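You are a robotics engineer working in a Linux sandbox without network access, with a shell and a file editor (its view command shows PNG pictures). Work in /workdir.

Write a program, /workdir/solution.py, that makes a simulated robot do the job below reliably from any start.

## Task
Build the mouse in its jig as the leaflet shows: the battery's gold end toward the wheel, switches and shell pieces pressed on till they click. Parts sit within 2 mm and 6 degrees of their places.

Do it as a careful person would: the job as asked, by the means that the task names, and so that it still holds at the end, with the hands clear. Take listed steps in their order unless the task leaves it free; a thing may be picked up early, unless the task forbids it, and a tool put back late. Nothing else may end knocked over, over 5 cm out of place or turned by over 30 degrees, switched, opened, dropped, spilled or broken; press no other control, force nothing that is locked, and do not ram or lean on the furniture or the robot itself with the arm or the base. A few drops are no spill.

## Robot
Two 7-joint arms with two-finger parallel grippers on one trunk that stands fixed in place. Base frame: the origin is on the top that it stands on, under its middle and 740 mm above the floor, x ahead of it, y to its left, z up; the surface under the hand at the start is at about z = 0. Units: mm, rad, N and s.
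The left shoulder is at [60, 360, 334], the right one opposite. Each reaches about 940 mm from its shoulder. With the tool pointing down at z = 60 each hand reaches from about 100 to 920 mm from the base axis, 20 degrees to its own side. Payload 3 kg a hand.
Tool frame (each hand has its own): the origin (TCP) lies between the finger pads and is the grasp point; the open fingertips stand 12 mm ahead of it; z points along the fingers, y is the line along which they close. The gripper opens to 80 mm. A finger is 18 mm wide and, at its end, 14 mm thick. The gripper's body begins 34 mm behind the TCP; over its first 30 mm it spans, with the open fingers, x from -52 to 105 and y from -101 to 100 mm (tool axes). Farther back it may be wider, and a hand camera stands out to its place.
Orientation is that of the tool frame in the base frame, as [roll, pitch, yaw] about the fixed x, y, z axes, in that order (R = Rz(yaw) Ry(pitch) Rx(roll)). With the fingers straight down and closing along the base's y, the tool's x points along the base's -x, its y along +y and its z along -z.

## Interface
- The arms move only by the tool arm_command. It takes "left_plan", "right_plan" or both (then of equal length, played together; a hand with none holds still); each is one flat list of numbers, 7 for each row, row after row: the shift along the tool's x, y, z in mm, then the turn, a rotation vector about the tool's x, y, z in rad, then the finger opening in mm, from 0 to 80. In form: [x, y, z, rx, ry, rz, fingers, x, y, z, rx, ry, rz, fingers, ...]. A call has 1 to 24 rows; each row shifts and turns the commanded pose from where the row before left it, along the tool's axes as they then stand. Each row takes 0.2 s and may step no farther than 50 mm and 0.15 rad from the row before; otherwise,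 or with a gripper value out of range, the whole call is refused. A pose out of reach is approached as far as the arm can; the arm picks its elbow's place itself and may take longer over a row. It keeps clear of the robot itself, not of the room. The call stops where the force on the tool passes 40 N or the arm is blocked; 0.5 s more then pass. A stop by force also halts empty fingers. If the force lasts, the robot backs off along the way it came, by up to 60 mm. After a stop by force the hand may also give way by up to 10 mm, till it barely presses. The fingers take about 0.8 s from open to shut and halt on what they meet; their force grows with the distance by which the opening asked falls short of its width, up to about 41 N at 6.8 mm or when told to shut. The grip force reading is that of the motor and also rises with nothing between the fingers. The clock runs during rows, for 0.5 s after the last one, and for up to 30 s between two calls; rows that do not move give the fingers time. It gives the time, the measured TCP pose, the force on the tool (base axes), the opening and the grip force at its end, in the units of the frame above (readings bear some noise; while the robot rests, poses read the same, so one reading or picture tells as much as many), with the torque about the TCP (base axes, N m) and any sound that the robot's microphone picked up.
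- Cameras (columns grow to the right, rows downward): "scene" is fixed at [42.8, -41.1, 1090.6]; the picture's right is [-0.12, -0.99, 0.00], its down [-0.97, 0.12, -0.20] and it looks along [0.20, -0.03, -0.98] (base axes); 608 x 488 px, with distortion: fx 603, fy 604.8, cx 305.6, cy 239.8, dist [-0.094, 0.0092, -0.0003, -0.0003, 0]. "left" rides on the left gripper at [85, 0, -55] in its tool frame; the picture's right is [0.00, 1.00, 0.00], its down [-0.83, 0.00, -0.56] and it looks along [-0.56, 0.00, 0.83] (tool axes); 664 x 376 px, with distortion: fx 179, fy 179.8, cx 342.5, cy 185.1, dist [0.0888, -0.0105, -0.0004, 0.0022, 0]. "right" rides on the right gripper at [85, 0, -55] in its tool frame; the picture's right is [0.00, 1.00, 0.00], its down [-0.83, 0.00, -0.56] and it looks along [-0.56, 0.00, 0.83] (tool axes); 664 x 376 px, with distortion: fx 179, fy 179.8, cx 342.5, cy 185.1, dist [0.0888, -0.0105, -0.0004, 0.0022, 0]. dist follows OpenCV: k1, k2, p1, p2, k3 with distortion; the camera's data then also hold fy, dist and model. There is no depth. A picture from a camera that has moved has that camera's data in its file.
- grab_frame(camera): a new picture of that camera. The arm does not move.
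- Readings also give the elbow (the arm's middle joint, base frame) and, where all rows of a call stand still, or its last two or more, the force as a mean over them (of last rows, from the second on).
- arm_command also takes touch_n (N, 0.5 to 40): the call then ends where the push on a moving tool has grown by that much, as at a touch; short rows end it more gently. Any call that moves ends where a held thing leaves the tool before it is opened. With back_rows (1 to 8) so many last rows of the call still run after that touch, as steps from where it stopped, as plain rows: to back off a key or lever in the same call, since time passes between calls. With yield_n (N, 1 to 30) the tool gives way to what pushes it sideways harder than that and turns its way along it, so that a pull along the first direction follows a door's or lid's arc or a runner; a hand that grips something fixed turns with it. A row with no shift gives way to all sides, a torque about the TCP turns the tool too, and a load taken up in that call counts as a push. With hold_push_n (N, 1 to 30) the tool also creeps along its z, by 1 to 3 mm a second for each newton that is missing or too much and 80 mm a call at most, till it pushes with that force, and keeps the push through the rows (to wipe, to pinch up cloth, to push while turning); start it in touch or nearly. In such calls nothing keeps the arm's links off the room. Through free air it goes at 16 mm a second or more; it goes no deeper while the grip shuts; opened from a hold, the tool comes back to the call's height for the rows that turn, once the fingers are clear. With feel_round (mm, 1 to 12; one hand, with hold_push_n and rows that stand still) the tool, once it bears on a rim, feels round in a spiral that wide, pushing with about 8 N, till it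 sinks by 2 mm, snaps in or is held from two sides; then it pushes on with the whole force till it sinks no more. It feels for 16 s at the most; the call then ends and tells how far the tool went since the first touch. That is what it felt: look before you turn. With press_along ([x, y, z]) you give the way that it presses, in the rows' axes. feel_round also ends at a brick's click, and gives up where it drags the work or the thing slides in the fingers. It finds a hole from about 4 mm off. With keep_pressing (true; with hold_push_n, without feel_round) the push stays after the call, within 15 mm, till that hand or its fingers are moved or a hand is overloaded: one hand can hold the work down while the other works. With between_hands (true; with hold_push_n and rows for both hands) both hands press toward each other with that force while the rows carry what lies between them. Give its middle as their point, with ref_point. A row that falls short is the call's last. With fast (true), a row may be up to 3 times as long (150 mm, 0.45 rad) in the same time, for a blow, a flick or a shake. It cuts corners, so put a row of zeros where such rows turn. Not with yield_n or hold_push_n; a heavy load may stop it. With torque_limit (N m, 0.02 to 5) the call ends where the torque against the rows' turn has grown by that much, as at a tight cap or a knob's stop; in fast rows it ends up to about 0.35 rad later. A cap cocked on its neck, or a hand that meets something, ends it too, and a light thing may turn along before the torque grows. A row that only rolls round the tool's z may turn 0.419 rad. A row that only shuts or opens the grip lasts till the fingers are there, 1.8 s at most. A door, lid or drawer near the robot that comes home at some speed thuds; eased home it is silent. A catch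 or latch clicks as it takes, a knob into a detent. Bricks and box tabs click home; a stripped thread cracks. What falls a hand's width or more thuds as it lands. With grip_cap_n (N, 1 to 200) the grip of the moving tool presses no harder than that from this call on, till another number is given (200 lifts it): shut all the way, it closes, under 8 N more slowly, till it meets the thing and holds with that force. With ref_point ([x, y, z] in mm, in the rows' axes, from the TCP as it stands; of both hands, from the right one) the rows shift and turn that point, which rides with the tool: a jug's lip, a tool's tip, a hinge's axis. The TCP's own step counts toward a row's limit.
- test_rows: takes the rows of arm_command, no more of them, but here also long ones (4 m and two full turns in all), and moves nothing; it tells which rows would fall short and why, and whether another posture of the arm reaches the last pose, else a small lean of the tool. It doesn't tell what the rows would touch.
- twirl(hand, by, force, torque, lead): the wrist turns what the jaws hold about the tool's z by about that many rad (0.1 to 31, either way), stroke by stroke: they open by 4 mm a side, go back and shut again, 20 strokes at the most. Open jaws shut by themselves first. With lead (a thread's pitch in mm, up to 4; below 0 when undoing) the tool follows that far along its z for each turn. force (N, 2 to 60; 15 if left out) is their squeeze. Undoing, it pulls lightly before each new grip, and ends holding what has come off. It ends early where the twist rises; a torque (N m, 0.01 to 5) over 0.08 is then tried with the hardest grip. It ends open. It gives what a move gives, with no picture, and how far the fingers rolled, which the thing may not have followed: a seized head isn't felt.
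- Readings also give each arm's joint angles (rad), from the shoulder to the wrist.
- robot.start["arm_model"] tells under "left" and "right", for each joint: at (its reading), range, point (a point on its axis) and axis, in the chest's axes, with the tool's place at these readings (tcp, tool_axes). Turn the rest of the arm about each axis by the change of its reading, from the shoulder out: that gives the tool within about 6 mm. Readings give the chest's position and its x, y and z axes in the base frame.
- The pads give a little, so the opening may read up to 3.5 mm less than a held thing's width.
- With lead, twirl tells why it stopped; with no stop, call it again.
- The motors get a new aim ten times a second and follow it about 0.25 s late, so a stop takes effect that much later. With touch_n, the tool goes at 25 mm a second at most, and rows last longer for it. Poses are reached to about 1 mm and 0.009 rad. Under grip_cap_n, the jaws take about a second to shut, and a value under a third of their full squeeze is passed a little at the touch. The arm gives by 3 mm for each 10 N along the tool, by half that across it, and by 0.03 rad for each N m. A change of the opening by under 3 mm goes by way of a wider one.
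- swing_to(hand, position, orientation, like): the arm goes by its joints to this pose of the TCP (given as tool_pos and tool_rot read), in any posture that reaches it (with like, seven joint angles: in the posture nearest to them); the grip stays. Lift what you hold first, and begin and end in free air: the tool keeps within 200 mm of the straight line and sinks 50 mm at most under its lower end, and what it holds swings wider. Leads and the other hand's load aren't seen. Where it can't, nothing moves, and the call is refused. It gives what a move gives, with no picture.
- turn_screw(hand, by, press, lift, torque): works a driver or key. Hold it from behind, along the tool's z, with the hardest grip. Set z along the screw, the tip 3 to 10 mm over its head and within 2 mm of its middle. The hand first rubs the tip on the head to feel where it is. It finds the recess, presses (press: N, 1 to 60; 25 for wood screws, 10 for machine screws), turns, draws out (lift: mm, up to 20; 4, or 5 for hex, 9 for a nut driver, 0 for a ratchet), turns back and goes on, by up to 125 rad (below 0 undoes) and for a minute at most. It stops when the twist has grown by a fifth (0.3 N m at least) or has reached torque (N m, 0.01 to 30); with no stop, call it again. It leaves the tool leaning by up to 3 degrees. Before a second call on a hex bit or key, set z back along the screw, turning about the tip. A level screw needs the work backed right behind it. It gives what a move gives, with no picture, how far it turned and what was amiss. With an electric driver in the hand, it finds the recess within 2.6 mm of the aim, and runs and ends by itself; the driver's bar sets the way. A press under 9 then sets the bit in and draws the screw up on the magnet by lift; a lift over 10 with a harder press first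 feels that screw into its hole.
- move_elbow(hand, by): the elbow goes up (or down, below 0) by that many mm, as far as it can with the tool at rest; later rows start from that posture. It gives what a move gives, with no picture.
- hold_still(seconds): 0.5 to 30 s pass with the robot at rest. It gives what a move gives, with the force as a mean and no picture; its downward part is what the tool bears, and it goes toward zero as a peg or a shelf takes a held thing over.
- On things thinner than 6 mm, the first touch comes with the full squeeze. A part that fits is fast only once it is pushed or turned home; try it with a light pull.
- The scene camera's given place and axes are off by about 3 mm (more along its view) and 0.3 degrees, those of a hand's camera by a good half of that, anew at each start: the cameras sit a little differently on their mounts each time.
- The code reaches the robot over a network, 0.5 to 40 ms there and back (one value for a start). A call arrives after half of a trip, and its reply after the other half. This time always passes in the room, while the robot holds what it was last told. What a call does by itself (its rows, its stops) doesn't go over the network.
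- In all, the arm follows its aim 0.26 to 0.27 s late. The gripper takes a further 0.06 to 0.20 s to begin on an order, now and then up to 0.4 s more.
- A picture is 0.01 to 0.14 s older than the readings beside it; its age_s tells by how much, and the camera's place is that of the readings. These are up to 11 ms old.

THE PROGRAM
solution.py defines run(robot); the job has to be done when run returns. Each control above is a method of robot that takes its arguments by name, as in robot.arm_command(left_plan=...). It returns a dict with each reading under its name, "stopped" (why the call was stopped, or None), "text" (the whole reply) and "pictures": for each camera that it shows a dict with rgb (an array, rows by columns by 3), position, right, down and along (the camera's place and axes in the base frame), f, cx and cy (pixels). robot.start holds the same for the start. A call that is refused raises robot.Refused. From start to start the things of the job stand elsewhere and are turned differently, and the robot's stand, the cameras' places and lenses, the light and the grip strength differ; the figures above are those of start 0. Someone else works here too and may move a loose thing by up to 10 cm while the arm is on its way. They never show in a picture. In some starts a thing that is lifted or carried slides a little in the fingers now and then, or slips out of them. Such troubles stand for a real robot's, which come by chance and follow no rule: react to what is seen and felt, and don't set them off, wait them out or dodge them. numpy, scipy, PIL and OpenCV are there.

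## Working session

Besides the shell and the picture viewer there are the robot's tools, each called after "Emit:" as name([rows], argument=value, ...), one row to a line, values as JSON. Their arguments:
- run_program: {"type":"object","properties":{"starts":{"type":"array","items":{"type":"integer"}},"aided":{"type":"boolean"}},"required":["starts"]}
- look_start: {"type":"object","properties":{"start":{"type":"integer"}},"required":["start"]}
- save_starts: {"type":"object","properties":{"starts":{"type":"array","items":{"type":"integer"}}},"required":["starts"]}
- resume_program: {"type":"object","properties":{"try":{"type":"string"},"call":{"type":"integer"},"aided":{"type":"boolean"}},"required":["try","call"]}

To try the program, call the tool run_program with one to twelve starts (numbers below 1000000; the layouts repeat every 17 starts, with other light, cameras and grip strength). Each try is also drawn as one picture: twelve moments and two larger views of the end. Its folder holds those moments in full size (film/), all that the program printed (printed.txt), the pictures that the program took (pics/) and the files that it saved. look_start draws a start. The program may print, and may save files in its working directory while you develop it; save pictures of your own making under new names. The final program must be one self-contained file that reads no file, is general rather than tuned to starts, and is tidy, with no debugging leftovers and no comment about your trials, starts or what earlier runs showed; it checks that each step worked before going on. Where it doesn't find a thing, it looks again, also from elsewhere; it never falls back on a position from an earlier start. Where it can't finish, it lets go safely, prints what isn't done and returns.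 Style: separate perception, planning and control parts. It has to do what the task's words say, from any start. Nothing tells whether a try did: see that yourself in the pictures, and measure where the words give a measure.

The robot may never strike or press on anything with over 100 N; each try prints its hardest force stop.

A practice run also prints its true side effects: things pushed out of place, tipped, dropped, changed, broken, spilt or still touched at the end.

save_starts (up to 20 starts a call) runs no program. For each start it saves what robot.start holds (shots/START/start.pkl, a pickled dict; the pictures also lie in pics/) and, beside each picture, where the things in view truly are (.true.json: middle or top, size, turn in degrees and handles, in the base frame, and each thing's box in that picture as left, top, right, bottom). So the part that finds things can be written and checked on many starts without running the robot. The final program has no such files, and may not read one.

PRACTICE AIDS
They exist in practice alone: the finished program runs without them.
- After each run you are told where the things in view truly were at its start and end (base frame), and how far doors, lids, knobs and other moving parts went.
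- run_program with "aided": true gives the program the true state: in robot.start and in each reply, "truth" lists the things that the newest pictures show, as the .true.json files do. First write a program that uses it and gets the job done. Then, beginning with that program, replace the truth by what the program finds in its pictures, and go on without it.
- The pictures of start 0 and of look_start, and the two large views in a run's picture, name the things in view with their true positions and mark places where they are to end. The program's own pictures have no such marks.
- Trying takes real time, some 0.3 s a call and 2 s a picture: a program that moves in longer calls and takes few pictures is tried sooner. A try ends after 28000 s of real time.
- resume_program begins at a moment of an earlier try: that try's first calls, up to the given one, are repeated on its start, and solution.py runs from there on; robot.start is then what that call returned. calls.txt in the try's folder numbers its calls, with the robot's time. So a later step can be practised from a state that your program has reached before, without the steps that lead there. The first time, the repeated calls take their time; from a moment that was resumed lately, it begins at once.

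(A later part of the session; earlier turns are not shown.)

```bash
cd /workdir && cat src/44_plan.py src/42_grasp.py
```

```text
CARRY_HEIGHT = 110.0
RELEASE = 4.0
SQUEEZE = 1.5
STAND_OFF = 80.0
PASSING_COST = 2.0
DEAD_END = 12.0
STROKE = 45.0


@dataclass(eq=False)
class Approach:
    """How an arm comes to a tool pose: it swings to the start of `path`, then goes straight along it."""
    arm: object
    postures: np.ndarray
    path: list
    cost: float
    width: float = 0.0
    opening: float = 0.0
    grasp: np.ndarray = None
    lift: np.ndarray = None
    makeshift: bool = False
    number: int = 0

    @property
    def retreat(self):
        return unit(self.path[-2][:3, 3] - self.path[-1][:3, 3])


def backed(tool, distance):
    return shifted(tool, -distance * tool[:3, 2])


def raised(tool, height=CARRY_HEIGHT):
    return shifted(tool, Z * max(height - tool[2, 3], 0))


def retreats(tools):
    """Directions in which hands may leave these poses: straight back, then more toward the work board."""
    return -tools[:, :3, 2], unit(X - tools[:, :3, 2])


def way_to_grasp(tool, retreat):
    """Comes down from the middle of the table, where there is most room."""
    near = shifted(tool, 35 * retreat)
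    return [shifted(raised(near), X * np.clip(300 - tool[0, 3], -20, 70)), near, tool]


def levelled(tools):
    """The tool poses, each tipped by a few degrees about the fingertips so that these come evenly near the ground."""
    across, along = (np.arctan2(tools[:, 2, i], -tools[:, 2, 2]) for i in (1, 0))
    twists = np.outer(np.clip(across, -0.15, 0.15), X) - np.outer(along * (np.abs(along) < 0.14), Y)
    return tools @ np.array([turned_about(np.eye(4), twist, 0.8 * TIP * Z) for twist in twists]).reshape(-1, 4, 4)


def squared(kind, held):
    """A part's pose in the tool frame once the pads have turned it flat against themselves."""
    spans = unit([(held @ twin)[:3, :3] @ hold.span for twin in kind.symmetries for hold in kind.holds])
    span = spans[np.abs(spans[:, 1]).argmax()]
    return turned_about(held, np.cross(span * np.sign(span[1]), Y), 0.8 * TIP * Z) if abs(span[1]) > 0.98 else held


def way_to_seat(tool):
    return [raised(tool), shifted(tool, 30 * Z), tool]


def flat_presses(skin, foot, axes):
    """Tool poses in which the ends of the shut fingers lie on a part, each with a cost."""
    for spin, shift in itertools.product(spins(Z, 4), lattice(1.5, 15, 15, 0)):
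        tool = pose(axes @ spin[:3, :3] @ DOWN, foot + shift)
        local = apply(inverse(tool), skin)
        under = np.flatnonzero((np.abs(local[:, :2]) < (8, 14)).all(1))
        if len(under):
            first = skin[under[local[under, 2] < local[under, 2].min() + 0.4]]
            cost = 0.3 * np.linalg.norm((first.mean(0) - foot)[:2]) + 0.03 * np.linalg.norm(shift)
            yield tool @ pose(None, Z * (local[under, 2].min() - TIP)), cost


def corner_presses(skin, foot):
    """Tool poses in which one corner of the shut fingers stands on a part, each with a cost."""
    spot = skin[(skin[:, 2] - 20 * np.maximum(np.linalg.norm((skin - foot)[:, :2], axis=1), 1)).argmax()]
    for spin, side in itertools.product(spins(Z, 12), (-1, 1)):
        rotation = spin[:3, :3] @ turn((0.35, 0.35 * side, 0)) @ DOWN
        corners = FINGER_MARKS @ rotation.T
        yield pose(rotation, spot - corners[corners[:, 2].argmin()]), 2.0


def leaning(tools):
    return 2.5 * (1 + tools[..., 2, 2])


def cheapest(options):
    best = min(options, key=lambda option: option.cost, default=None)
    return best if best and np.isfinite(best.cost) else None


def least(costs, count):
    order = np.argsort(costs)[:count]
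    return order[np.isfinite(costs[order])]


def camera_tools(target, distance, directions, prices):
    """Tool poses whose camera sees the target from the given directions, and their costs."""
    cameras = np.array([pose(tool_axes(-d, np.cross(d, Z)), target + distance * d) for d in directions])
    aims = np.array([pose(turn(X * up) @ turn(Y * aside)) for up, aside in ((-0.3, 0), (-0.3, 0.55), (-0.3, -0.55), (0.05, 0), (-0.5, 0))])
    tools = cameras[:, None, None] @ np.array(spins(Z, 12))[:, None] @ aims @ inverse(CAMERA_MOUNT)
    return tools.reshape(-1, 4, 4), (np.repeat(prices, 12)[:, None] + (0, 0.1, 0.1, 0.15, 0.3)).ravel()


class Hole:
    """Where a seat may lie round its expected place, given where the part has failed to go in."""

    def __init__(self, axes, doubt):
        self.places = lattice(0.1, *doubt, 0) @ axes.T
        self.belief = (1 + np.square(self.places).sum(1) / 0.5) ** -2.5
        self.overlap = np.exp(-np.square(self.places[:, None] - self.places).sum(-1) / 0.2)

    def likeliest(self):
        return self.places[(self.overlap @ self.belief).argmax()]

    def missed(self, place):
        self.belief *= 1 - 0.9 * np.exp(-np.square(self.places - place)[:, :2].sum(1) / 0.15)


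class Planner:
    """Chooses grasps, passes between the hands, and places to look from."""

    def __init__(self, bench, arms):
        self.bench, self.arms = bench, arms
        self.random = np.random.default_rng(1)
        self.seat_grasps = functools.cache(self.seat_grasps)

    @staticmethod
    def approaches(arm, paths, costs, others=None):
        if not len(paths):
            return []
        postures, strains = arm.reach.postures([path[::-1] for path in paths], others, arm.joints)
        return [Approach(arm, track[::-1], path, cost + strain)
                for track, path, cost, strain in zip(postures, paths, costs, strains)]

    def hand_clearance(self, tools):
        """How far the hand stays from the room and from a safe height over all loose parts."""
        balls = apply_each(tools, HAND_BALLS[:, :3])
        return (np.minimum(self.bench.room.distance(balls), balls[..., 2] - LOOSE_TOP) - HAND_BALLS[:, 3]).min(1)

    def seat_grasps(self, step):
        """For each arm, the grasps with which it can set the part in its place."""
        grasps, twins = grasps_of(step.kind), np.array(step.kind.symmetries)
        tools = (self.bench.entry(step, step.drop) @ twins[:, None] @ grasps.poses).reshape(-1, 4, 4)
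        number = np.tile(np.arange(len(grasps.costs)), len(twins))
        costs = self.bench.crowding(tools, grasps.widths[number] + RELEASE, self.bench.loose)
        free = np.isfinite(costs)
        costs[free] += self.bench.crowding(tools[free], grasps.widths[number[free]] - SQUEEZE, self.bench.loose)
        costs += grasps.costs[number] + leaning(tools)
        chosen, result = least(costs, 160 if step.kind in STEMMED else 90), {}
        for arm in self.arms:
            best = np.full(len(grasps.costs), np.inf)
            options = self.approaches(arm, [way_to_seat(tool) for tool in tools[chosen]], costs[chosen])
            np.minimum.at(best, number[chosen], [option.cost for option in options])
            result[arm] = Grasps(grasps.poses, grasps.widths, best)
        return result

    def pick_options(self, grasps, without):
        """Of the grasps on a loose part (tool poses here), those with room: their numbers, openings and costs."""
        narrow = self.bench.crowding(grasps.poses, grasps.widths + RELEASE, without) + 0.4
        free = np.flatnonzero(np.isfinite(narrow))
        grasps, narrow = grasps[free], narrow[free]
        wide = self.bench.crowding(grasps.poses, grasps.widths + 2 * RELEASE, without)
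        return free, grasps.widths + RELEASE * (1 + (wide < narrow)), np.minimum(wide, narrow) + grasps.costs + 0.6 * leaning(grasps.poses)

    def picks(self, arm, find, grasps, openings, costs):
        """The best of the options that the arm can come to, as a list of one or none."""
        costs = costs + arm.reach.awkwardness(grasps.poses)
        number, ways, costs = np.tile(np.arange(len(costs)), 2), np.concatenate(retreats(grasps.poses)), np.r_[costs, costs + 2]
        tools, order, best = grasps.poses[number], least(costs, 1000), []
        for chosen in np.split(order, range(40, len(order), 40)):
            if best and best[0].cost < costs[chosen[0]] + 0.8:
                break
            for distance in (5, 11, 20):
                near = shifted(tools[chosen], distance * ways[chosen])
                chosen = chosen[np.isfinite(self.bench.crowding(near, openings[number[chosen]], [find]))]
            found = self.approaches(arm, list(map(way_to_grasp, tools[chosen], ways[chosen])), costs[chosen])
            for approach, i in sorted(zip(found, number[chosen]), key=lambda pair: pair[0].cost):
                if approach.cost < (best[0].cost if best else np.inf) and self.bench.way_is_clear(*approach.path[::-1]):
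                    lift = shifted(tools[i], 18 * Z)
                    if not self.bench.way_is_clear(tools[i], lift, approach.path[0]):
                        lift = approach.path[1]
                    best = [replace(approach, number=i, width=grasps.widths[i], opening=openings[i], lift=lift)]
        return best

    def pick(self, find, step):
        """The best way to pick a part up so that it can be seated, at once or by the other hand."""
        grasps, twins, seats = grasps_of(find.kind), np.array(find.kind.symmetries), self.seat_grasps(step)
        tools = (find.pose @ twins[:, None] @ grasps.poses).reshape(-1, 4, 4)
        downward = np.flatnonzero(tools[:, 2, 2] < -0.5)
        number = downward % len(grasps.costs)
        options = Grasps(levelled(tools[downward]), grasps.widths[number], grasps.costs[number])
        free, openings, costs = self.pick_options(options, [find])
        options, number = options[free], number[free]
        found = [pick for arm in self.arms for pick in self.picks(arm, find, options, openings, costs + seats[arm].costs[number])]
        if not found or cheapest(found).cost > 5:
            for arm in self.arms:
                onward = np.full(len(grasps.costs), DEAD_END)
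                for i in list(dict.fromkeys(number[least(costs + arm.reach.awkwardness(options.poses), len(costs))]))[:260]:
                    onward[i] = self.takings(arm, grasps.poses[i], grasps.widths[i], step).costs.min(initial=DEAD_END)
                found += self.picks(arm, find, options, openings, costs + PASSING_COST + onward[number])
        return cheapest(found)

    def leaning_tools(self, place, count):
        """Tool poses at one place that point more or less down."""
        tools = np.tile(pose(None, place), (count, 1, 1))
        angles = self.random.uniform((-np.pi, -0.8, -0.45), (np.pi, 0.8, 0.45), (count, 3))
        tools[:, :3, :3] = Rotation.from_euler("ZYX", angles).as_matrix() @ DOWN
        return tools

    def fittest(self, tools, costs):
        awkwardness = np.min([arm.reach.awkwardness(tools) for arm in self.arms], 0)
        return least(costs + awkwardness + self.random.uniform(0, 2, len(tools)), 300)

    def varied(self, tools):
        """The tool poses, each turned about the fingertips and shifted a little."""
        moves = np.tile(np.eye(4), (len(tools), 1, 1))
        moves[:, :3, :3] = turn(self.random.normal(0, 0.07, (len(tools), 3)))
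        return tools @ shifted(moves, self.random.normal(TIP * (Z - moves[:, :3, 2]), 1.2))

    def makeshift_pick(self, find):
        """Any way to get hold of a part that lies awkwardly, good enough to carry it to a free spot."""
        skin = apply(find.pose, find.kind.shape.skin)
        tools = self.leaning_tools((*find.centre[:2], skin[:, 2].max() + 8), 12000)
        tools = tools[self.bench.ground_gap(apply_each(tools, BODY_MARKS)).min(1) > -0.5 * find.kind.shape.radius]
        if not len(tools):
            return None
        tools = self.random.choice(tools, 40000)
        spots = self.random.uniform((-8, 0, 5), (8, 0, 11), (len(tools), 3))
        tools[:, :3, 3] = self.random.choice(skin, len(tools)) - np.einsum("nij,nj->ni", tools[:, :3, :3], spots)
        options = makeshift_grasps(find, tools[apply_each(tools, FINGER_MARKS)[..., 2].min(1) > skin[:, 2].min() - 1])
        for slack in (3, 1.2, 0.5):
            costs = options.costs + self.bench.crowding(options.poses, options.widths + RELEASE, slack=slack)
            parents = options.poses[self.fittest(options.poses, costs)]
            if not len(parents):
                return None
            options = makeshift_grasps(find, self.varied(self.random.choice(parents, 2500)))
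        free, openings, costs = self.pick_options(options, [])
        best = cheapest([pick for arm in self.arms for pick in self.picks(arm, find, options[free], openings, costs)])
        return best and replace(best, makeshift=True)

    def raking(self, find):
        """How to set one finger behind a part that cannot be grasped, and the stroke that pushes it toward more room."""
        skin, others = apply(find.pose, thinned(find.kind.shape.skin, 2)), skins_of(self.bench.scenery([find]))
        ways = np.array(spins(Z, 72))[:, :3, 0]
        swept = skin + ways[:, None, None] * np.arange(0, STROKE + 1, 3)[:, None, None]
        gaps = np.minimum(skins_of(self.bench.things([find])).query(swept)[0] - 3, self.bench.ground_gap(swept)).min(2)
        ends = find.centre + np.r_[ways, [0 * X]] * STROKE
        room = np.minimum(self.bench.room.distance(ends + 80 * Z), 130) + np.minimum(others.query(ends)[0], 30)
        gains = np.where((gaps > gaps[:, :1] - 1).all(1), room[:-1] - room[-1], 0)
        tools = self.leaning_tools(find.centre, 30000)
        openings = self.random.choice((0.0, 40.0, 78.0), len(tools))
        faces = np.einsum("nij,nj->ni", tools[:, :3, :3], self.random.choice([X, -X, Y, -Y], len(tools)))
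        way = (faces @ ways.T).argmax(1)
        tips = tools[:, :3, 2] * TIP - tools[:, :3, 1] * (np.sign(tools[:, 2, 1]) * (openings / 2 + 7))[:, None]
        tools[:, :3, 3] -= tips + (ways * (((find.centre - skin) @ ways.T).max(0) + 13)[:, None])[way]
        tools[:, :3, 3] += np.cross(ways, Z)[way] * self.random.uniform(-6, 6, (len(tools), 1))
        lowest = np.abs(tools[:, 2, :2]) @ (9, 7) + 1.2
        tools[:, 2, 3] += skin[:, 2].min() - find.centre[2] + lowest
        costs = 4 * (lowest + 8 * faces[:, 2]) / np.ptp(skin[:, 2])
        useful = (gains[way] > 8) & (costs < 2.6)
        tools, openings, way = tools[useful], openings[useful], way[useful]
        costs = costs[useful] + 30 / gains[way] + self.bench.crowding(tools, openings)
        for share in (0.3, 0.6, 1.0):
            free, moved = np.isfinite(costs), shifted(tools, share * STROKE * ways[way])
            costs[free] += 0.3 * self.bench.crowding(moved[free], openings[free], [find])
        options = Grasps(tools, openings, costs)
        best = cheapest([pick for arm in self.arms for pick in self.picks(arm, find, options, openings, costs)])
        return best and (best, STROKE * ways[way[best.number]])

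    def takings(self, giver, grasp, width, step):
        """The grasps with which the other hand can take a held part over and then seat it."""
        seats, twins = self.seat_grasps(step)[giver.other], np.array(step.kind.symmetries)
        seats = seats[least(seats.costs, max(8, 130 // len(twins)))]
        poses = (twins[:, None] @ seats.poses).reshape(-1, 4, 4)
< truncated lines 280-353 >
...idth, take.opening, take.grasp = takings.widths[i], takings.widths[i] + 1.5 * RELEASE, takings.poses[i]
                return pair
        return None

    def inspection(self, holder, cameras):
        """How to show a held part to the other hand from a side that the given cameras (tool frame) do not see it from.

        Gives the holder's approach and the viewer's, or None.
        """
        held, shape = holder.held, holder.held.kind.shape
        rays = apply(held.pose, thinned(shape.skin, shape.radius / 3))[:, None, None] + ASPECTS[:, None] * np.geomspace(2, 100, 14)[:, None]
        hidden = np.any([box_distance(rays, *box) < 0 for box in hand_boxes(holder.width + 1)], axis=(0, 3)).mean(0)
        breadth = np.abs(ASPECTS @ held.pose[:3, :3] @ shape.normals.T) @ shape.areas
        repeated = sum(ramp(np.abs(ASPECTS @ unit(camera - held.centre)), 0.4, 1) for camera in cameras)
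        prices = 3 * hidden + 3 * repeated - 2 * breadth / breadth.max()
        tools, costs = camera_tools(held.centre, 78 + shape.radius, ASPECTS, prices)
        chosen = least(costs + np.square(tools[:, 2, 2] + 0.2), 600)
        gaps = gaps_between_hands(tools[chosen], holder.width, holder.other.width)
        for i in chosen[np.minimum(*gaps) > 18][:40:5]:
            pair = self.rendezvous(holder, tools[i])
            if pair:
                return pair
        return None

    def viewpoint(self, target, distance, merit):
        """How to bring a camera to look at the target; `merit` gives a cost for each direction from the target."""
        directions = ASPECTS[ASPECTS[:, 2] > 0.25]
        tools, costs = map(np.concatenate, zip(*(camera_tools(target, distance + further, directions, merit(directions) + further / 70)
                                                 for further in (0, 35, 80))))
        costs = np.where(self.hand_clearance(tools) > 14, costs + 0.2 * leaning(tools), np.inf)
        costs += np.exp(-(self.bench.room.distance(apply_each(tools, HAND_BALLS[:, :3])) - HAND_BALLS[:, 3]).min(1) / 25)
        found = []
        for arm in self.arms:
            own = costs + 0.1 * np.linalg.norm(turn_vector(tools[:, :3, :3] @ arm.pose[:3, :3].T), axis=1)
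            own += 0.001 * np.linalg.norm(target - arm.pose[:3, 3])
            chosen = least(own, 2500)
            for batch in (chosen[:16], chosen[16:200:4], chosen[200:900:10], chosen[900::20]):
                if len(batch) and not (found and cheapest(found).cost < own[batch[0]] + 0.5):
                    options = self.approaches(arm, [[tool] for tool in tools[batch]], own[batch])
                    found += [option for option in options if np.isfinite(option.cost)]
        return cheapest(found)
@dataclass
class Grasps:
    """Tool poses in a part's frame, with the part's width between the pads and a cost for each."""
    poses: np.ndarray
    widths: np.ndarray
    costs: np.ndarray

    def __getitem__(self, chosen):
        return Grasps(self.poses[chosen], self.widths[chosen], self.costs[chosen])


@functools.cache
def grasps_of(kind):
    found = []
    for point, span, cost, swing in map(astuple, kind.holds):
        axes = tool_axes(np.cross(span, np.cross(span, Z)), span)
        local = apply(inverse(pose(axes, point)), kind.shape.skin)
        reach = np.linalg.norm(span) / 2 + 1.5
        core = local[(np.hypot(local[:, 0], local[:, 2]) < max(2 + reach / 6, np.hypot(local[:, 0], local[:, 2]).min() + 1)) & (np.abs(local[:, 1]) < reach), 1]
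        width, middle = np.ptp(core), (core.min() + core.max()) / 2
        local[:, 1] -= middle
        angles = np.arange(-11, 13) * np.pi / 12
        for angle, depth, aside in itertools.product(angles[np.abs(angles) <= swing], (0, 4, 8, 9.6), (0, -5.5, 5.5)):
            offset = pose(turn(Y * angle)) @ pose(None, (-aside, 0, -depth))
            x, y, z = apply(inverse(offset), local).T
            beyond = np.abs(y) - width / 2
            if ((np.abs(x) < 9.7) & (z < TIP + 1.4) & (beyond > 0.9) & (beyond < 19)).any() or z.min() < -30:
                continue
            on_pad = (np.abs(x) < 8.5) & (z < TIP) & (z > -5) & (np.abs(beyond) < 0.8)
            patches = [np.c_[x, z][on_pad & (side * y > 0)] for side in (-1, 1)]
            if min(map(len, patches)) == 0:
                continue
            spread = max(np.sqrt(patch.var(0).sum()) for patch in patches)
            bite = min(TIP - patch[:, 1].min() for patch in patches)
            price = cost + 1.5 / (1 + spread) + 1.5 * np.exp(-bite / 2.5) + 0.04 * abs(aside)
            found += [(pose(axes, point + axes[:, 1] * middle) @ offset @ flip, width, price) for flip in spins(Z, 2)]
    return Grasps(*map(np.array, zip(*found)))


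def makeshift_grasps(find, tools):
    """Centres the fingers on whatever lies between them at these poses: the poses that would hold it, widths and costs."""
    points, found = np.float32(apply(find.pose, thinned(find.kind.shape.skin, max(1, find.kind.shape.radius / 18)))).T, []
    for batch in np.array_split(tools, 1 + len(tools) // 200):
        back = np.float32(np.linalg.inv(batch))
        x, y, z = (back[:, :3, :3] @ points + back[:, :3, 3:]).transpose(1, 0, 2)

        def span(values, chosen):
            return np.where(chosen, values, 999).min(1), np.where(chosen, values, -999).max(1)

        inset = np.where(z > -6, np.minimum(9 - np.abs(x), TIP - z), -9)
        (low, high), inner, outer = (span(y, inset > margin) for margin in (0, 2, -1.5))
        width, sides = high - low, [(inset > 0) & (np.abs(y - side[:, None]) < 0.7) for side in (low, high)]
        apart = [np.maximum(np.maximum(a[0] - b[1], b[0] - a[1]), 0) for a, b in ([span(v, side) for side in sides] for v in (x, z))]
        skew, wedge = np.hypot(*apart) / np.maximum(width + 4, 1), (np.ptp(outer, axis=0) - width) / 3
        bite = np.minimum(*(span(inset, np.abs(y - side[:, None]) < 0.3)[1] for side in (low, high)))
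        costs = 3 * skew + 3 * wedge + 3 * np.exp(-np.maximum(bite, 0) / 2.5)
        batch = batch.copy()
        batch[:, :3, 3] += batch[:, :3, 1] * (low + high)[:, None] / 2
        fine = (inner[1] - inner[0] > 1.6) & (width < 68) & (skew < 0.5) & (wedge < 0.5) & (bite > 2.3)
        found.append((batch[fine], width[fine], costs[fine]))
    return Grasps(*map(np.concatenate, zip(*found)))


def thinned(points, spacing):
    return points[np.unique(np.round(points / spacing), axis=0, return_index=True)[1]]


def gaps_to_boxes(x, y, z, boxes):
    """For each row of points, the least distance to any of the boxes, down to -1 inside them."""
    least = np.inf
    for middle, half in zip(np.float32(boxes.mean(1)), np.float32(np.ptp(boxes, axis=1) / 2 - 1)):
        squares = sum(np.square(np.maximum(np.abs(v - m) - h, 0)) for v, m, h in zip((x, y, z), middle, half))
        least = np.minimum(least, squares.min(1, initial=1e6))
    return np.sqrt(least) - 1


def gaps_to_points(tools, openings, points, fingers):
    """For each tool pose, how far its fingers, or else its body, stay from the points."""
    gaps, points = [np.zeros(0)], np.float32(points).T
    for first in range(0, len(tools), 32):
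        batch = np.float32(np.linalg.inv(tools[first:first + 32]))
        x, y, z = (batch[:, :3, :3] @ points + batch[:, :3, 3:]).transpose(1, 0, 2)
        if fingers:
            y = np.abs(y) - np.float32(openings[first:first + 32, None] / 2)
        gaps.append(gaps_to_boxes(x, y, z, FINGER_BOXES if fingers else BODY_BOXES))
    return np.concatenate(gaps)


def gaps_between_hands(relative, opening, other_opening):
    """For each pose of the other tool in this tool's frame, the gap between the hands' fingers and between the rest."""
    theirs = relative[:, :3, :3].transpose(0, 2, 1)
    mine = np.broadcast_to(np.eye(3), theirs.shape)
    axes = np.concatenate([mine, theirs, unit(np.cross(mine[:, :, None], theirs[:, None]).reshape(-1, 9, 3) + 1e-6)], 1)
    local = axes @ relative[:, :3, :3]
    a, b = hand_boxes(opening), hand_boxes(other_opening)
    middles = np.float32(axes @ a.mean(1).T)[..., None], np.float32(local @ b.mean(1).T + axes @ relative[:, :3, 3:])[:, :, None]
    halves = np.float32(np.abs(axes) @ np.ptp(a, axis=1).T)[..., None], np.float32(np.abs(local) @ np.ptp(b, axis=1).T)[:, :, None]
    gaps = (np.abs(middles[0] - middles[1]) - halves[0] / 2 - halves[1] / 2).max(1)
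    count = 2 * len(FINGER_BOXES)
    return gaps[:, :count, :count].min((1, 2)), np.minimum(gaps[:, count:].min((1, 2)), gaps[:, :, count:].min((1, 2)))


def skins_of(things):
    return cKDTree(np.concatenate([apply(at, shape.skin) for shape, at in things]))


def crowding(finger_gaps, body_gaps):
    """The cost of passing near things; infinite where there is no room."""
    cost = 2 * np.exp(-np.maximum(finger_gaps, 0) / 0.8) + 2 * np.exp(-np.maximum(body_gaps, 0) / 4)
    return np.where((finger_gaps > 0.4) & (body_gaps > 2), cost, np.inf)


class Bench:
    """What is known to stand on the table."""

    def __init__(self, room):
        self.room = room
        self.jig = self.base = None
        self.loose = []
        self.fitted = {}
        self.phantoms = []

    def set_jig(self, jig):
        self.jig = self.base = jig
        self.room.leaflet_foot = jig @ LEAFLET_FOOT

    def goal(self, step):
        """The pose of a part at its place. What stands on the circuit board follows that board."""
        frame = self.base
        if step.place[2] > DECK + PLATE - 0.1 and STEPS[1] in self.fitted:
            board = self.fitted[STEPS[1]].pose
            frame = pose(tool_axes(Z, board[:3, 1]), (*board[:2, 3], frame[2, 3]))
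        return frame @ pose(None, step.place)

    def entry(self, step, height):
        """The pose of a part on its way in, this far above its place."""
        return shifted(self.goal(step) @ turned_about(np.eye(4), step.cant, step.foot), height * Z)

    def things(self, without=()):
        parts = [(find.kind.shape, find.pose) for find in [*self.loose, *self.fitted.values()] if find not in without]
        return [(BASE.shape, self.base), (HOLDERS, self.jig)] + parts

    def scenery(self, without=()):
        return self.things(without) + [(BOARD_RIM, self.jig)]

    def mouse(self):
        """The base with the parts in it, as one rigid thing."""
        members = [(BASE.shape, self.base)] + [(find.kind.shape, find.pose) for find in self.fitted.values()]
        solids = [(apply(inverse(self.base) @ at, shape.vertices), shape.triangles, shape.colours) for shape, at in members]
        return Kind("mouse", BASE.clarity, Shape(solids), [])

    def move_base(self, base):
        for find in self.fitted.values():
            find.pose = base @ inverse(self.base) @ find.pose
        self.base = base

    def unfitted(self):
        return [step for step in STEPS if step not in self.fitted]

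    def missing(self):
        """The kinds of which fewer have been found than are still needed."""
        return [kind for kind in KINDS
                if sum(step.kind is kind for step in self.unfitted()) > sum(find.kind is kind for find in self.loose)]

    def hiding(self, targets, directions, without=()):
        """For each direction, the share of the targets that known things hide from there."""
        rays = targets[:, None, None] + directions[:, None] * np.arange(4, 70, 2)[:, None]
        skins = skins_of(self.things(without))
        return ((skins.query(rays, distance_upper_bound=1.3)[0] < 1.3) | (self.ground_gap(rays) < 0)).any(2).mean(0)

    def is_possible(self, find):
        """Whether a part could be there: not inside another one, nor where the fingers have found nothing."""
        skins = skins_of(self.things([find]))
        touching = skins.query(apply(find.pose, find.kind.shape.skin), distance_upper_bound=1)[0] < 0.8
        return touching.mean() < 0.3 and not any(
            other.kind is find.kind and np.linalg.norm(other.centre - find.centre) < 5 for other in self.phantoms)

    def level(self, points):
        """The height of the board or the table under the points."""
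        local = apply(inverse(self.jig), points)[..., :2]
        return self.jig[2, 3] + np.where(box_distance(local, BOARD_LOW[:2], BOARD_HIGH[:2]) < 0, 0, BOARD_LOW[2])

    def free_spot(self):
        """A place on the board, handy for both arms and far from everything."""
        spots = apply(self.jig, lattice(10, 190, 70, 0) + (0, 70, 0))
        taken = cKDTree(np.concatenate([apply(at, shape.vertices) for shape, at in self.things()]))
        return spots[(np.minimum(taken.query(spots)[0], 60) - 0.1 * np.linalg.norm(spots - (340, 0, 0), axis=1)).argmax()]

    def ground_gap(self, points):
        local = apply(inverse(self.jig), points)
        return np.minimum.reduce([box_distance(local, BOARD_LOW, BOARD_HIGH), local[..., 2] - BOARD_LOW[2],
                                  self.room.distance(points)])

    def way_is_clear(self, *tools):
        """Whether the hand's body passes the room and the ground along straight ways through these poses of one attitude."""
        tools = np.concatenate([np.linspace(a, b, 2 + int(separation(a, b)[0] / 12)) for a, b in zip(tools, tools[1:])])
        near = (self.room.distance(apply_each(tools, HAND_BALLS[:, :3])) - HAND_BALLS[:, 3]).min(1) < 35
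        return bool(self.ground_gap(apply(tools[0], BODY_SKIN)).min() > 1.5
                    and all(self.room.distance(apply(tool, BODY_SKIN)).min() > 3 for tool in tools[near]))

    def finger_height(self, tools, openings):
        marks = FINGER_MARKS + np.sign(FINGER_MARKS) * Y * np.reshape(openings, (-1, 1, 1)) / 2
        return self.ground_gap(apply_each(tools, marks)).min(1)

    def crowding(self, tools, openings, without=(), slack=0.0):
        """The cost of having a hand at each of these poses, which lie near one another. Fingers may brush the ground."""
        openings = np.broadcast_to(openings, len(tools))
        gaps = np.full((2, len(tools)), -1.0)
        alive = np.flatnonzero(tools[:, 2, 2] < -0.3)
        gaps[0, alive] = self.finger_height(tools[alive], openings[alive]) + 1.0
        alive = alive[gaps[0, alive] > -slack]
        gaps[1, alive] = self.ground_gap(apply_each(tools[alive], BODY_MARKS)).min(1)
        alive = alive[gaps[1, alive] > 0]
        if len(alive):
            points = np.concatenate([apply(at, shape.skin) for shape, at in self.scenery(without)])
            points = points[(np.abs(points - tools[alive[0], :3, 3]) < 200).all(1)]
            distances = cKDTree(tools[alive, :3, 3]).query(points)[0]
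            near = points[distances < openings.max() / 2 + 36]
            gaps[0, alive] = np.minimum(gaps[0, alive], gaps_to_points(tools[alive], openings[alive], near, True))
            alive = alive[gaps[0, alive] > -slack]
            far = thinned(points[distances < 160], 4)
            gaps[1, alive] = np.minimum(gaps[1, alive], gaps_to_points(tools[alive], None, far, False) - 2)
        return crowding(gaps[0] + slack, gaps[1])
```

```bash
cd /workdir && sed -n 278,355p src/44_plan.py; cat src/17_hand.py src/40_kin.py
```

```text
        seats = seats[least(seats.costs, max(8, 130 // len(twins)))]
        poses = (twins[:, None] @ seats.poses).reshape(-1, 4, 4)
        widths, costs = np.tile(seats.widths, len(twins)), np.tile(seats.costs, len(twins))
        for taken in np.unique(widths):
            fingers, rest = gaps_between_hands(inverse(grasp) @ poses[widths == taken], width + RELEASE, taken + 1.5 * RELEASE)
            costs[widths == taken] += crowding(fingers - 0.4, rest) + 3 * ramp(rest, 12, 4) + ramp(fingers, 2.5, 1)
        return Grasps(poses, widths, costs)

    def seating(self, arm, step):
        """How the arm brings a part that it holds to where it may be let go."""
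        tools = self.bench.entry(step, step.drop) @ np.array(step.kind.symmetries) @ inverse(arm.held.pose)
        costs = leaning(tools) + sum(self.bench.crowding(tools, arm.width + wider, slack=1.2) for wider in (0, RELEASE + 1))
        chosen = least(costs, 12)
        return cheapest(self.approaches(arm, [way_to_seat(tool) for tool in tools[chosen]], costs[chosen]))

    def pressing(self, step):
        """How to bring a shut hand's tips onto a part, right over its foot: flat, or else with one corner."""
        goal, part = self.bench.goal(step), self.bench.fitted.get(step)
        skin, foot = apply(goal, step.kind.shape.skin), apply(goal, step.foot)
        tools, costs = map(np.array, zip(*flat_presses(skin, foot, goal[:3, :3]), *corner_presses(skin, foot)))
        costs += self.bench.crowding(tools, 0, [part], slack=0 if part else 0.7)
        chosen = least(costs, 20)
        return cheapest([option for arm in self.arms for option in self.approaches(
            arm, [way_to_seat(tool) for tool in tools[chosen]], costs[chosen] + 0.001 * np.linalg.norm(foot - arm.pose[:3, 3]))])

    def laying(self, arm, step=None):
        """How to lay a held part on a free spot of the board: as it now hangs, or as suits the step best."""
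        kind, spot, found = arm.held.kind, self.bench.free_spot(), []
        ups = [(arm.pose @ arm.held.pose)[2, :3], -arm.held.pose[2, :3]]
        rests = kind.rests + kind.shape.rests[:4] + [Z] * (kind not in STEMMED)
        for up in rests + ups if step else ups:
            parts = np.array([lying(kind, up, heading, spot) for heading in np.arange(24) * np.pi / 12])
            twins = (parts[:, None] @ np.array(kind.symmetries)).reshape(-1, 4, 4)
            tools = pose(None, Z) @ twins @ inverse(arm.held.pose)
            drops = np.maximum(-self.bench.finger_height(tools, arm.width + RELEASE), 0)
            tools[:, 2, 3] += drops
            costs = self.bench.crowding(tools, arm.width + RELEASE, slack=0.7) + 0.5 * leaning(tools) + drops
            chosen = least(costs, 30)
            lay = cheapest(self.approaches(arm, [way_to_seat(tool) for tool in tools[chosen]], costs[chosen]))
            if lay and step:
                at_rest = not any(up is other for other in ups)
                pick = at_rest and self.pick(Find(kind, shifted(lay.path[-1], -Z) @ arm.held.pose), step)
                lay.cost += (pick.cost if pick else DEAD_END) + self.random.uniform(0, 1)
            found += [lay] if lay else []
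        return cheapest(found) if step else next(iter(found), None)

    def rendezvous(self, holder, guest_tool):
        """Approaches that bring the holder's hand, and the other hand to a pose in its tool frame, together."""
        own = np.tile(np.eye(4), (4000, 1, 1))
        own[:, :3, :3] = Rotation.random(len(own), self.random).as_matrix()
        places = self.random.uniform((70, 20, 75), (130, 140, 160), (len(own), 3))
        places[::2, 0] *= -1
        own[:, :3, 3] = apply(self.bench.jig, places)
        tools, costs = {holder: own, holder.other: own @ guest_tool}, 0.006 * places[:, 2]
        for arm, tool in tools.items():
            room = np.minimum(self.hand_clearance(tool), self.hand_clearance(tool @ pose(None, -STAND_OFF * Z)))
            easy = unit((0.25, -np.sign(arm.kin.shoulder[1]), -1))
            costs += np.where(room > 15, 1 - tool[:, :3, 2] @ easy, np.inf)
        chosen = least(costs, 40)
        pairs = zip(*(self.approaches(arm, [[backed(t, STAND_OFF), backed(t, 40), t] for t in tool[chosen]], costs[chosen] / 4)
                      for arm, tool in tools.items()))
        for hold, visit in sorted(pairs, key=lambda pair: pair[0].cost + pair[1].cost):
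            if hold.cost + visit.cost < 4 and all(
                    a.arm.reach.clearance(a.postures, b.arm.kin.balls(b.postures[-1])[0], hand=False).min() > 0
                    for a, b in ((hold, visit), (visit, hold))):
                return hold, visit
        return None

    def meeting(self, giver, step):
        """Where the hands meet to pass a part on: the giver's approach and the taker's, or None."""
        takings = self.takings(giver, inverse(giver.held.pose), giver.width, step)
        for i in least(takings.costs, 6):
            pair = self.rendezvous(giver, giver.held.pose @ takings.poses[i])
            if pair:
                take = pair[1]
                take.width, take.opening, take.grasp = takings.widths[i], takings.widths[i] + 1.5 * RELEASE, takings.poses[i]
                return pair
        return None
TIP = 12.0
CAMERA_MOUNT = pose(tool_axes((-0.5608, 0, 0.828), -X), (85, 0, -55))
FINGER_BOXES = np.array([((-9, 0, -6), (9, 14, TIP)), ((-10, 8, -14), (10, 20, -6)), ((-10.5, 11, -37), (10.5, 26, -14))])
BODY_BOXES = np.array([((-22, -103, -70), (22, 103, -35)), ((-32, -103, -104), (32, 103, -70)),
                       ((-52, -22, -78), (-20, 22, -37)), ((-20, -90, -158), (20, 90, -100)),
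                       ((-45, -20, -230), (45, 20, -100)), ((-36, -40, -230), (36, 40, -100)),
                       ((20, -14, -90), (100, 14, -66)), ((73, -17, -75), (100, 17, -47)), ((85, -17, -88), (114, 17, -56))], float)
CAMERA_BOXES = 3


def hand_boxes(opening):
    fingers = FINGER_BOXES + Y * opening / 2
    return np.sort(np.concatenate([fingers, fingers * (1, -1, 1), BODY_BOXES]), 1)


def hand_shape(opening):
    return Shape([block(*(low + high)[:2] / 2, *(high - low)[:2], low[2], high[2], GREY)
                  for low, high in hand_boxes(opening)[:-CAMERA_BOXES]])


def box_marks(boxes, spacing):
    """Points over the faces of the boxes, at most this far apart."""
    marks = []
    for low, high in boxes:
        points = np.array(list(itertools.product(*map(np.linspace, low, high, np.ceil((high - low) / spacing).astype(int) + 1))))
        marks.append(points[box_distance(points, low, high) > -1e-6])
    marks = np.concatenate(marks)
    return marks[np.all([box_distance(marks, *box) > -1 for box in boxes], 0)]


FINGER_MARKS = box_marks(hand_boxes(0.01)[:2 * len(FINGER_BOXES):len(FINGER_BOXES)], (18, 14, 2))
BODY_MARKS = box_marks(BODY_BOXES, (300, 70, 300))
BODY_SKIN = box_marks(BODY_BOXES, 10)
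# =============================================================================
# PLANNING: postures of the arms and ways between them
# =============================================================================

HAND_BALLS = np.array([(0, y, -66, 40) for y in (-72, -36, 0, 36, 72)]
                      + [(85, 0, -55, 24), (50, 0, -70, 15), (-38, 0, -58, 25), (0, -40, -15, 22), (0, 40, -15, 22),
                         (0, 0, -125, 58), (0, 0, -175, 55), (0, 0, -215, 55)], float)
WRIST_BALLS = 3
EASY_RANGE = np.array([(-2.2, 2.2), (-1.1, 1.6), (-1.25, 1.25), (0.6, 3), (-2.5, 2.5), (-0.35, 3), (-4, 4)])
LOOSE_TOP = 48.0
COLUMN_BERTH = 94.0


class Kinematics:
    """One arm as a chain of joints; all methods take many postures at once."""

    def __init__(self, model, chest):
        self.rest = np.array(model["at"])
        self.low, self.high = np.clip(np.array(model["range"]) + (0.04, -0.04), *EASY_RANGE.T[..., None]).T
        self.points = np.array(model["point"]) + chest
        self.axes = unit(model["axis"])
        self.tool = pose(np.array(model["tool_axes"]).T, np.array(model["tcp"]) + chest)
        self.cross = np.array([np.cross(np.eye(3), a) for a in self.axes])
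        self.shoulder = self.points[0]
        self.radii = np.r_[HAND_BALLS[:, 3], 72, 62, 62, 80, 72, 68, 68]

    def forward(self, joints):
        """Tool poses, and the points and directions of the joints' axes."""
        joints = np.atleast_2d(joints)
        frame = np.tile(np.eye(4), (len(joints), 1, 1))
        points, axes = [], []
        for i, angle in enumerate((joints - self.rest).T):
            points.append(frame[:, :3, :3] @ self.points[i] + frame[:, :3, 3])
            axes.append(frame[:, :3, :3] @ self.axes[i])
            step = np.tile(np.eye(4), (len(joints), 1, 1))
            angle, k = angle[:, None, None], self.cross[i]
            step[:, :3, :3] += np.sin(angle) * k + (1 - np.cos(angle)) * (k @ k)
            step[:, :3, 3] = self.points[i] - step[:, :3, :3] @ self.points[i]
            frame = frame @ step
        return frame @ self.tool, np.stack(points, 1), np.stack(axes, 1)

    def margin(self, joints):
        return np.minimum(joints - self.low, self.high - joints)

    def solve(self, targets, seeds, rounds=45, relax=True):
        """Joint angles for the target poses, and which of them are reached."""
        joints = np.array(seeds, float)
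        targets = np.broadcast_to(targets, (len(joints), 4, 4))
        for step in range(rounds + 1):
            tool, points, axes = self.forward(joints)
            miss = np.c_[(targets[:, :3, 3] - tool[:, :3, 3]) / 300,
                         turn_vector(targets[:, :3, :3] @ tool[:, :3, :3].transpose(0, 2, 1))]
            if step == rounds:
                break
            jacobian = np.concatenate([np.cross(axes, tool[:, None, :3, 3] - points) / 300, axes], 2)
            ease = np.clip(self.margin(joints) / 0.25, 0.08, 1)[..., None] * jacobian
            undo = ease @ np.linalg.inv(jacobian.transpose(0, 2, 1) @ ease + 3e-4 * np.eye(6))
            drift = np.zeros_like(joints)
            if relax and step < rounds - 8:
                drift = 0.25 * (np.exp((self.low - joints) / 0.25) - np.exp((joints - self.high) / 0.25))
                drift[:, 2] -= 0.04 * joints[:, 2]
            rest = miss - np.einsum("nj,njk->nk", drift, jacobian)
            change = drift + np.einsum("njk,nk->nj", undo, rest)
            change *= np.minimum(1, 0.45 / np.maximum(np.abs(change).max(1, keepdims=True), 1e-9))
            joints = np.clip(joints + change, self.low + 0.02, self.high - 0.02)
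        return joints, np.linalg.norm(miss, axis=1) < 1.5e-3

    def seeds(self, target):
        """Postures with the elbow up from which to look for a way to the target."""
        reach = target[:3, 3] - 200 * target[:3, 2] - self.shoulder
        bearing = np.arctan2(reach[1], reach[0]) * self.axes[0, 2]
        return np.array([(bearing, -0.2, 0, 2.4, forearm, 0.9, roll)
                         for forearm, roll in ((0, -2.7), (0, -0.8), (0, 1.1), (1.5, -2.2), (1.5, 0.6),
                                               (-1.5, -2.2), (-1.5, 0.6))])

    def balls(self, joints):
        """Centres of balls that cover the hand, the wrist, the forearm and the upper arm."""
        tool, points, _ = self.forward(joints)
        hand = apply_each(tool, HAND_BALLS[:, :3])
        shoulder, upper, elbow, wrist = (points[:, i] for i in (1, 2, 3, 4))
        links = [wrist, 0.7 * wrist + 0.3 * elbow, 0.35 * wrist + 0.65 * elbow, elbow,
                 0.85 * upper + 0.15 * shoulder, 0.55 * upper + 0.45 * shoulder, 0.25 * upper + 0.75 * shoulder]
        return np.concatenate([hand, np.stack(links, 1)], 1)

    def strain(self, joints):
        return np.exp(-self.margin(joints) / 0.15).sum(-1) + 0.3 * np.abs(joints[..., 2]) + 0.08 * joints[..., 4] ** 2


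class Room:
    """What stands fixed: the walls, the rack, the trunk, the arms' feet and the leaflet behind the work board."""

    def __init__(self, shoulders):
        self.shoulders = shoulders
        self.leaflet_foot = None

    def distance(self, points):
        drum = np.maximum(np.hypot(points[..., 0], points[..., 1]) - 55, points[..., 2] - 95)
        gaps = [drum, box_distance(points, (-110, -28, 86), (82, 28, 116)),
                segment_distance(points, (0, 0, 110), (-230, 0, 900)) - 28]
        if self.leaflet_foot is None:
            gaps.append(np.maximum(points[..., 2] - LEAFLET_TOP, 450 - points[..., 0]))
        else:
            x, y, z = np.moveaxis(apply(inverse(self.leaflet_foot), points), -1, 0)
            gaps += [np.maximum.reduce([0.566 * z - 0.824 * x, z - LEAFLET_TOP, np.abs(y) - 265]), 190 - x, 635 - np.abs(y)]
        for shoulder in self.shoulders:
            x, y, z = np.moveaxis(points - shoulder * (1, 1, 0), -1, 0)
            y, taper = np.abs(y), 0.2 * np.clip(z - 14, 0, 170)
            foot = np.maximum.reduce([y - 95 + taper, 0.66 * x + 0.75 * y - 76 + taper / 2, x - 72, -160 - x, z - 145])
            gaps += [foot - 2, segment_distance(points, shoulder * (1, 1, 0), shoulder) - COLUMN_BERTH]
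        return np.minimum.reduce(gaps)


class Reach:
    """Chooses postures for an arm, and ways between postures, that touch nothing."""

    def __init__(self, kinematics, room):
        self.kin, self.room = kinematics, room
        self.random = np.random.default_rng(0)
        self.refused = []

    def fixed_gap(self, balls, hand):
        """The least gap that an arm's balls, or the first of them, leave to the room and to the other arm's column.

        With `hand`, the hand too must stay clear of the room and above all loose parts.
        """
        number = np.arange(balls.shape[1])
        radii, in_hand, top = self.kin.radii[number], number < len(HAND_BALLS) - WRIST_BALLS, self.kin.shoulder * (1, -1, 1)
        column = segment_distance(balls, top * (1, 1, 0), top) - np.where(in_hand, 96, 146)
        room = np.where((hand | ~in_hand) & (number < len(self.kin.radii) - 2), self.room.distance(balls), np.inf)
        ground = np.where(hand | (number >= len(HAND_BALLS) - 1), balls[..., 2] - LOOSE_TOP, np.inf)
        return (np.minimum.reduce([column, room, ground]) - radii).min(1)

    def clearance(self, joints, others=None, hand=True):
        """The least gap to what is fixed and to the other arm's balls."""
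        balls, first = self.kin.balls(joints), 0 if hand else len(HAND_BALLS) - WRIST_BALLS
        gap = self.fixed_gap(balls, hand)
        if others is not None:
            between = np.linalg.norm(balls[:, :, None] - others, axis=-1) - self.kin.radii[:, None] - self.kin.radii
            gap = np.minimum(gap, between[:, first:].min((1, 2)))
        return gap

    def awkwardness(self, tools):
        """A quick guess at the cost of tool poses; infinite for most of those that the arm cannot take."""
        balls = apply_each(tools, HAND_BALLS[:, :3])
        folded = ramp(np.linalg.norm(balls[:, -1] - self.kin.shoulder, axis=1), 310, 200)
        return np.where((self.fixed_gap(balls, False) > 3) & (folded < 1), 2 * folded, np.inf)

    def postures(self, chains, others=None, near=None):
        """For each chain of nearby tool poses, the easiest postures along it and their strain (inf: none)."""
        chains = np.array(chains)
        seeds = np.array([self.kin.seeds(chain[0]) for chain in chains])
        count = seeds.shape[1]
        joints, track, cost = seeds.reshape(-1, 7), [], 0
        for i in range(chains.shape[1]):
            joints, reached = self.kin.solve(np.repeat(chains[:, i], count, 0), joints, 12 if i else 45, relax=not i)
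            gap = self.clearance(joints, others, hand=False)
            fine = reached & (gap > 3)
            if i:
                fine &= np.abs(joints - track[-1]).max(1) < 1.0
            cost = np.maximum(cost, np.where(fine, self.kin.strain(joints) + np.exp(-np.maximum(gap, 0) / 15), np.inf))
            track.append(joints)
        for refused in self.refused:
            cost = cost + 4 * np.exp(-np.square(np.stack(track) - refused) @ (2, 2, 2, 2, 1, 1, 0.2)).max(0)
        if near is not None:
            cost = cost + 0.02 * np.abs(joints - near).sum(1)
        best = cost.reshape(-1, count).argmin(1) + count * np.arange(len(chains))
        return np.stack(track, 1)[best], cost[best]

    def way_is_free(self, a, b, others):
        share = np.linspace(0, 1, 25)
        joints = a + share[:, None] * (b - a)
        gaps = self.clearance(joints, others)
        needed = np.minimum(20, np.minimum(gaps[0] + 40 * share, gaps[-1] + 40 * (1 - share)) - 3)
        tool = self.kin.forward(joints)[0][:, :3, 3]
        return bool((gaps >= needed).all() and tool[:, 2].min() > 0.88 * min(tool[0, 2], tool[-1, 2])
                    and segment_distance(tool, tool[0], tool[-1] + 1e-3).max() < 170)

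    def way(self, a, b, others):
        """Postures to swing through on a short free way, ending with b, or None."""
        if self.way_is_free(a, b, others):
            return [b]
        spread = np.linspace(0.03, 0.7, 400)[:, None]
        vias = a + self.random.uniform(0.1, 0.9, spread.shape) * (b - a) + self.random.normal(0, spread, (len(spread), 7))
        vias[:, 1] -= self.random.uniform(0, 0.6, len(vias))
        vias = np.clip(vias, self.kin.low + 0.1, self.kin.high - 0.1)
        vias = vias[self.clearance(vias, others) > 20]
        tools = self.kin.forward(np.r_[[a, b], vias])[0][:, :3, 3]
        detours = sum(np.linalg.norm(tools[2:] - tools[i], axis=1) + 60 * np.abs(vias - end).max(1) for i, end in enumerate((a, b)))
        ends = [], []
        for via in vias[np.argsort(detours + tools[2:, 2])]:
            free = self.way_is_free(a, via, others), self.way_is_free(via, b, others)
            if all(free):
                return [via, b]
            if any(free):
                ends[free[1]].append(via)
        for first, second in itertools.product(ends[0][:40:3], ends[1][:40:3]):
            if self.way_is_free(first, second, others):
                return [first, second, b]
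        return None
```

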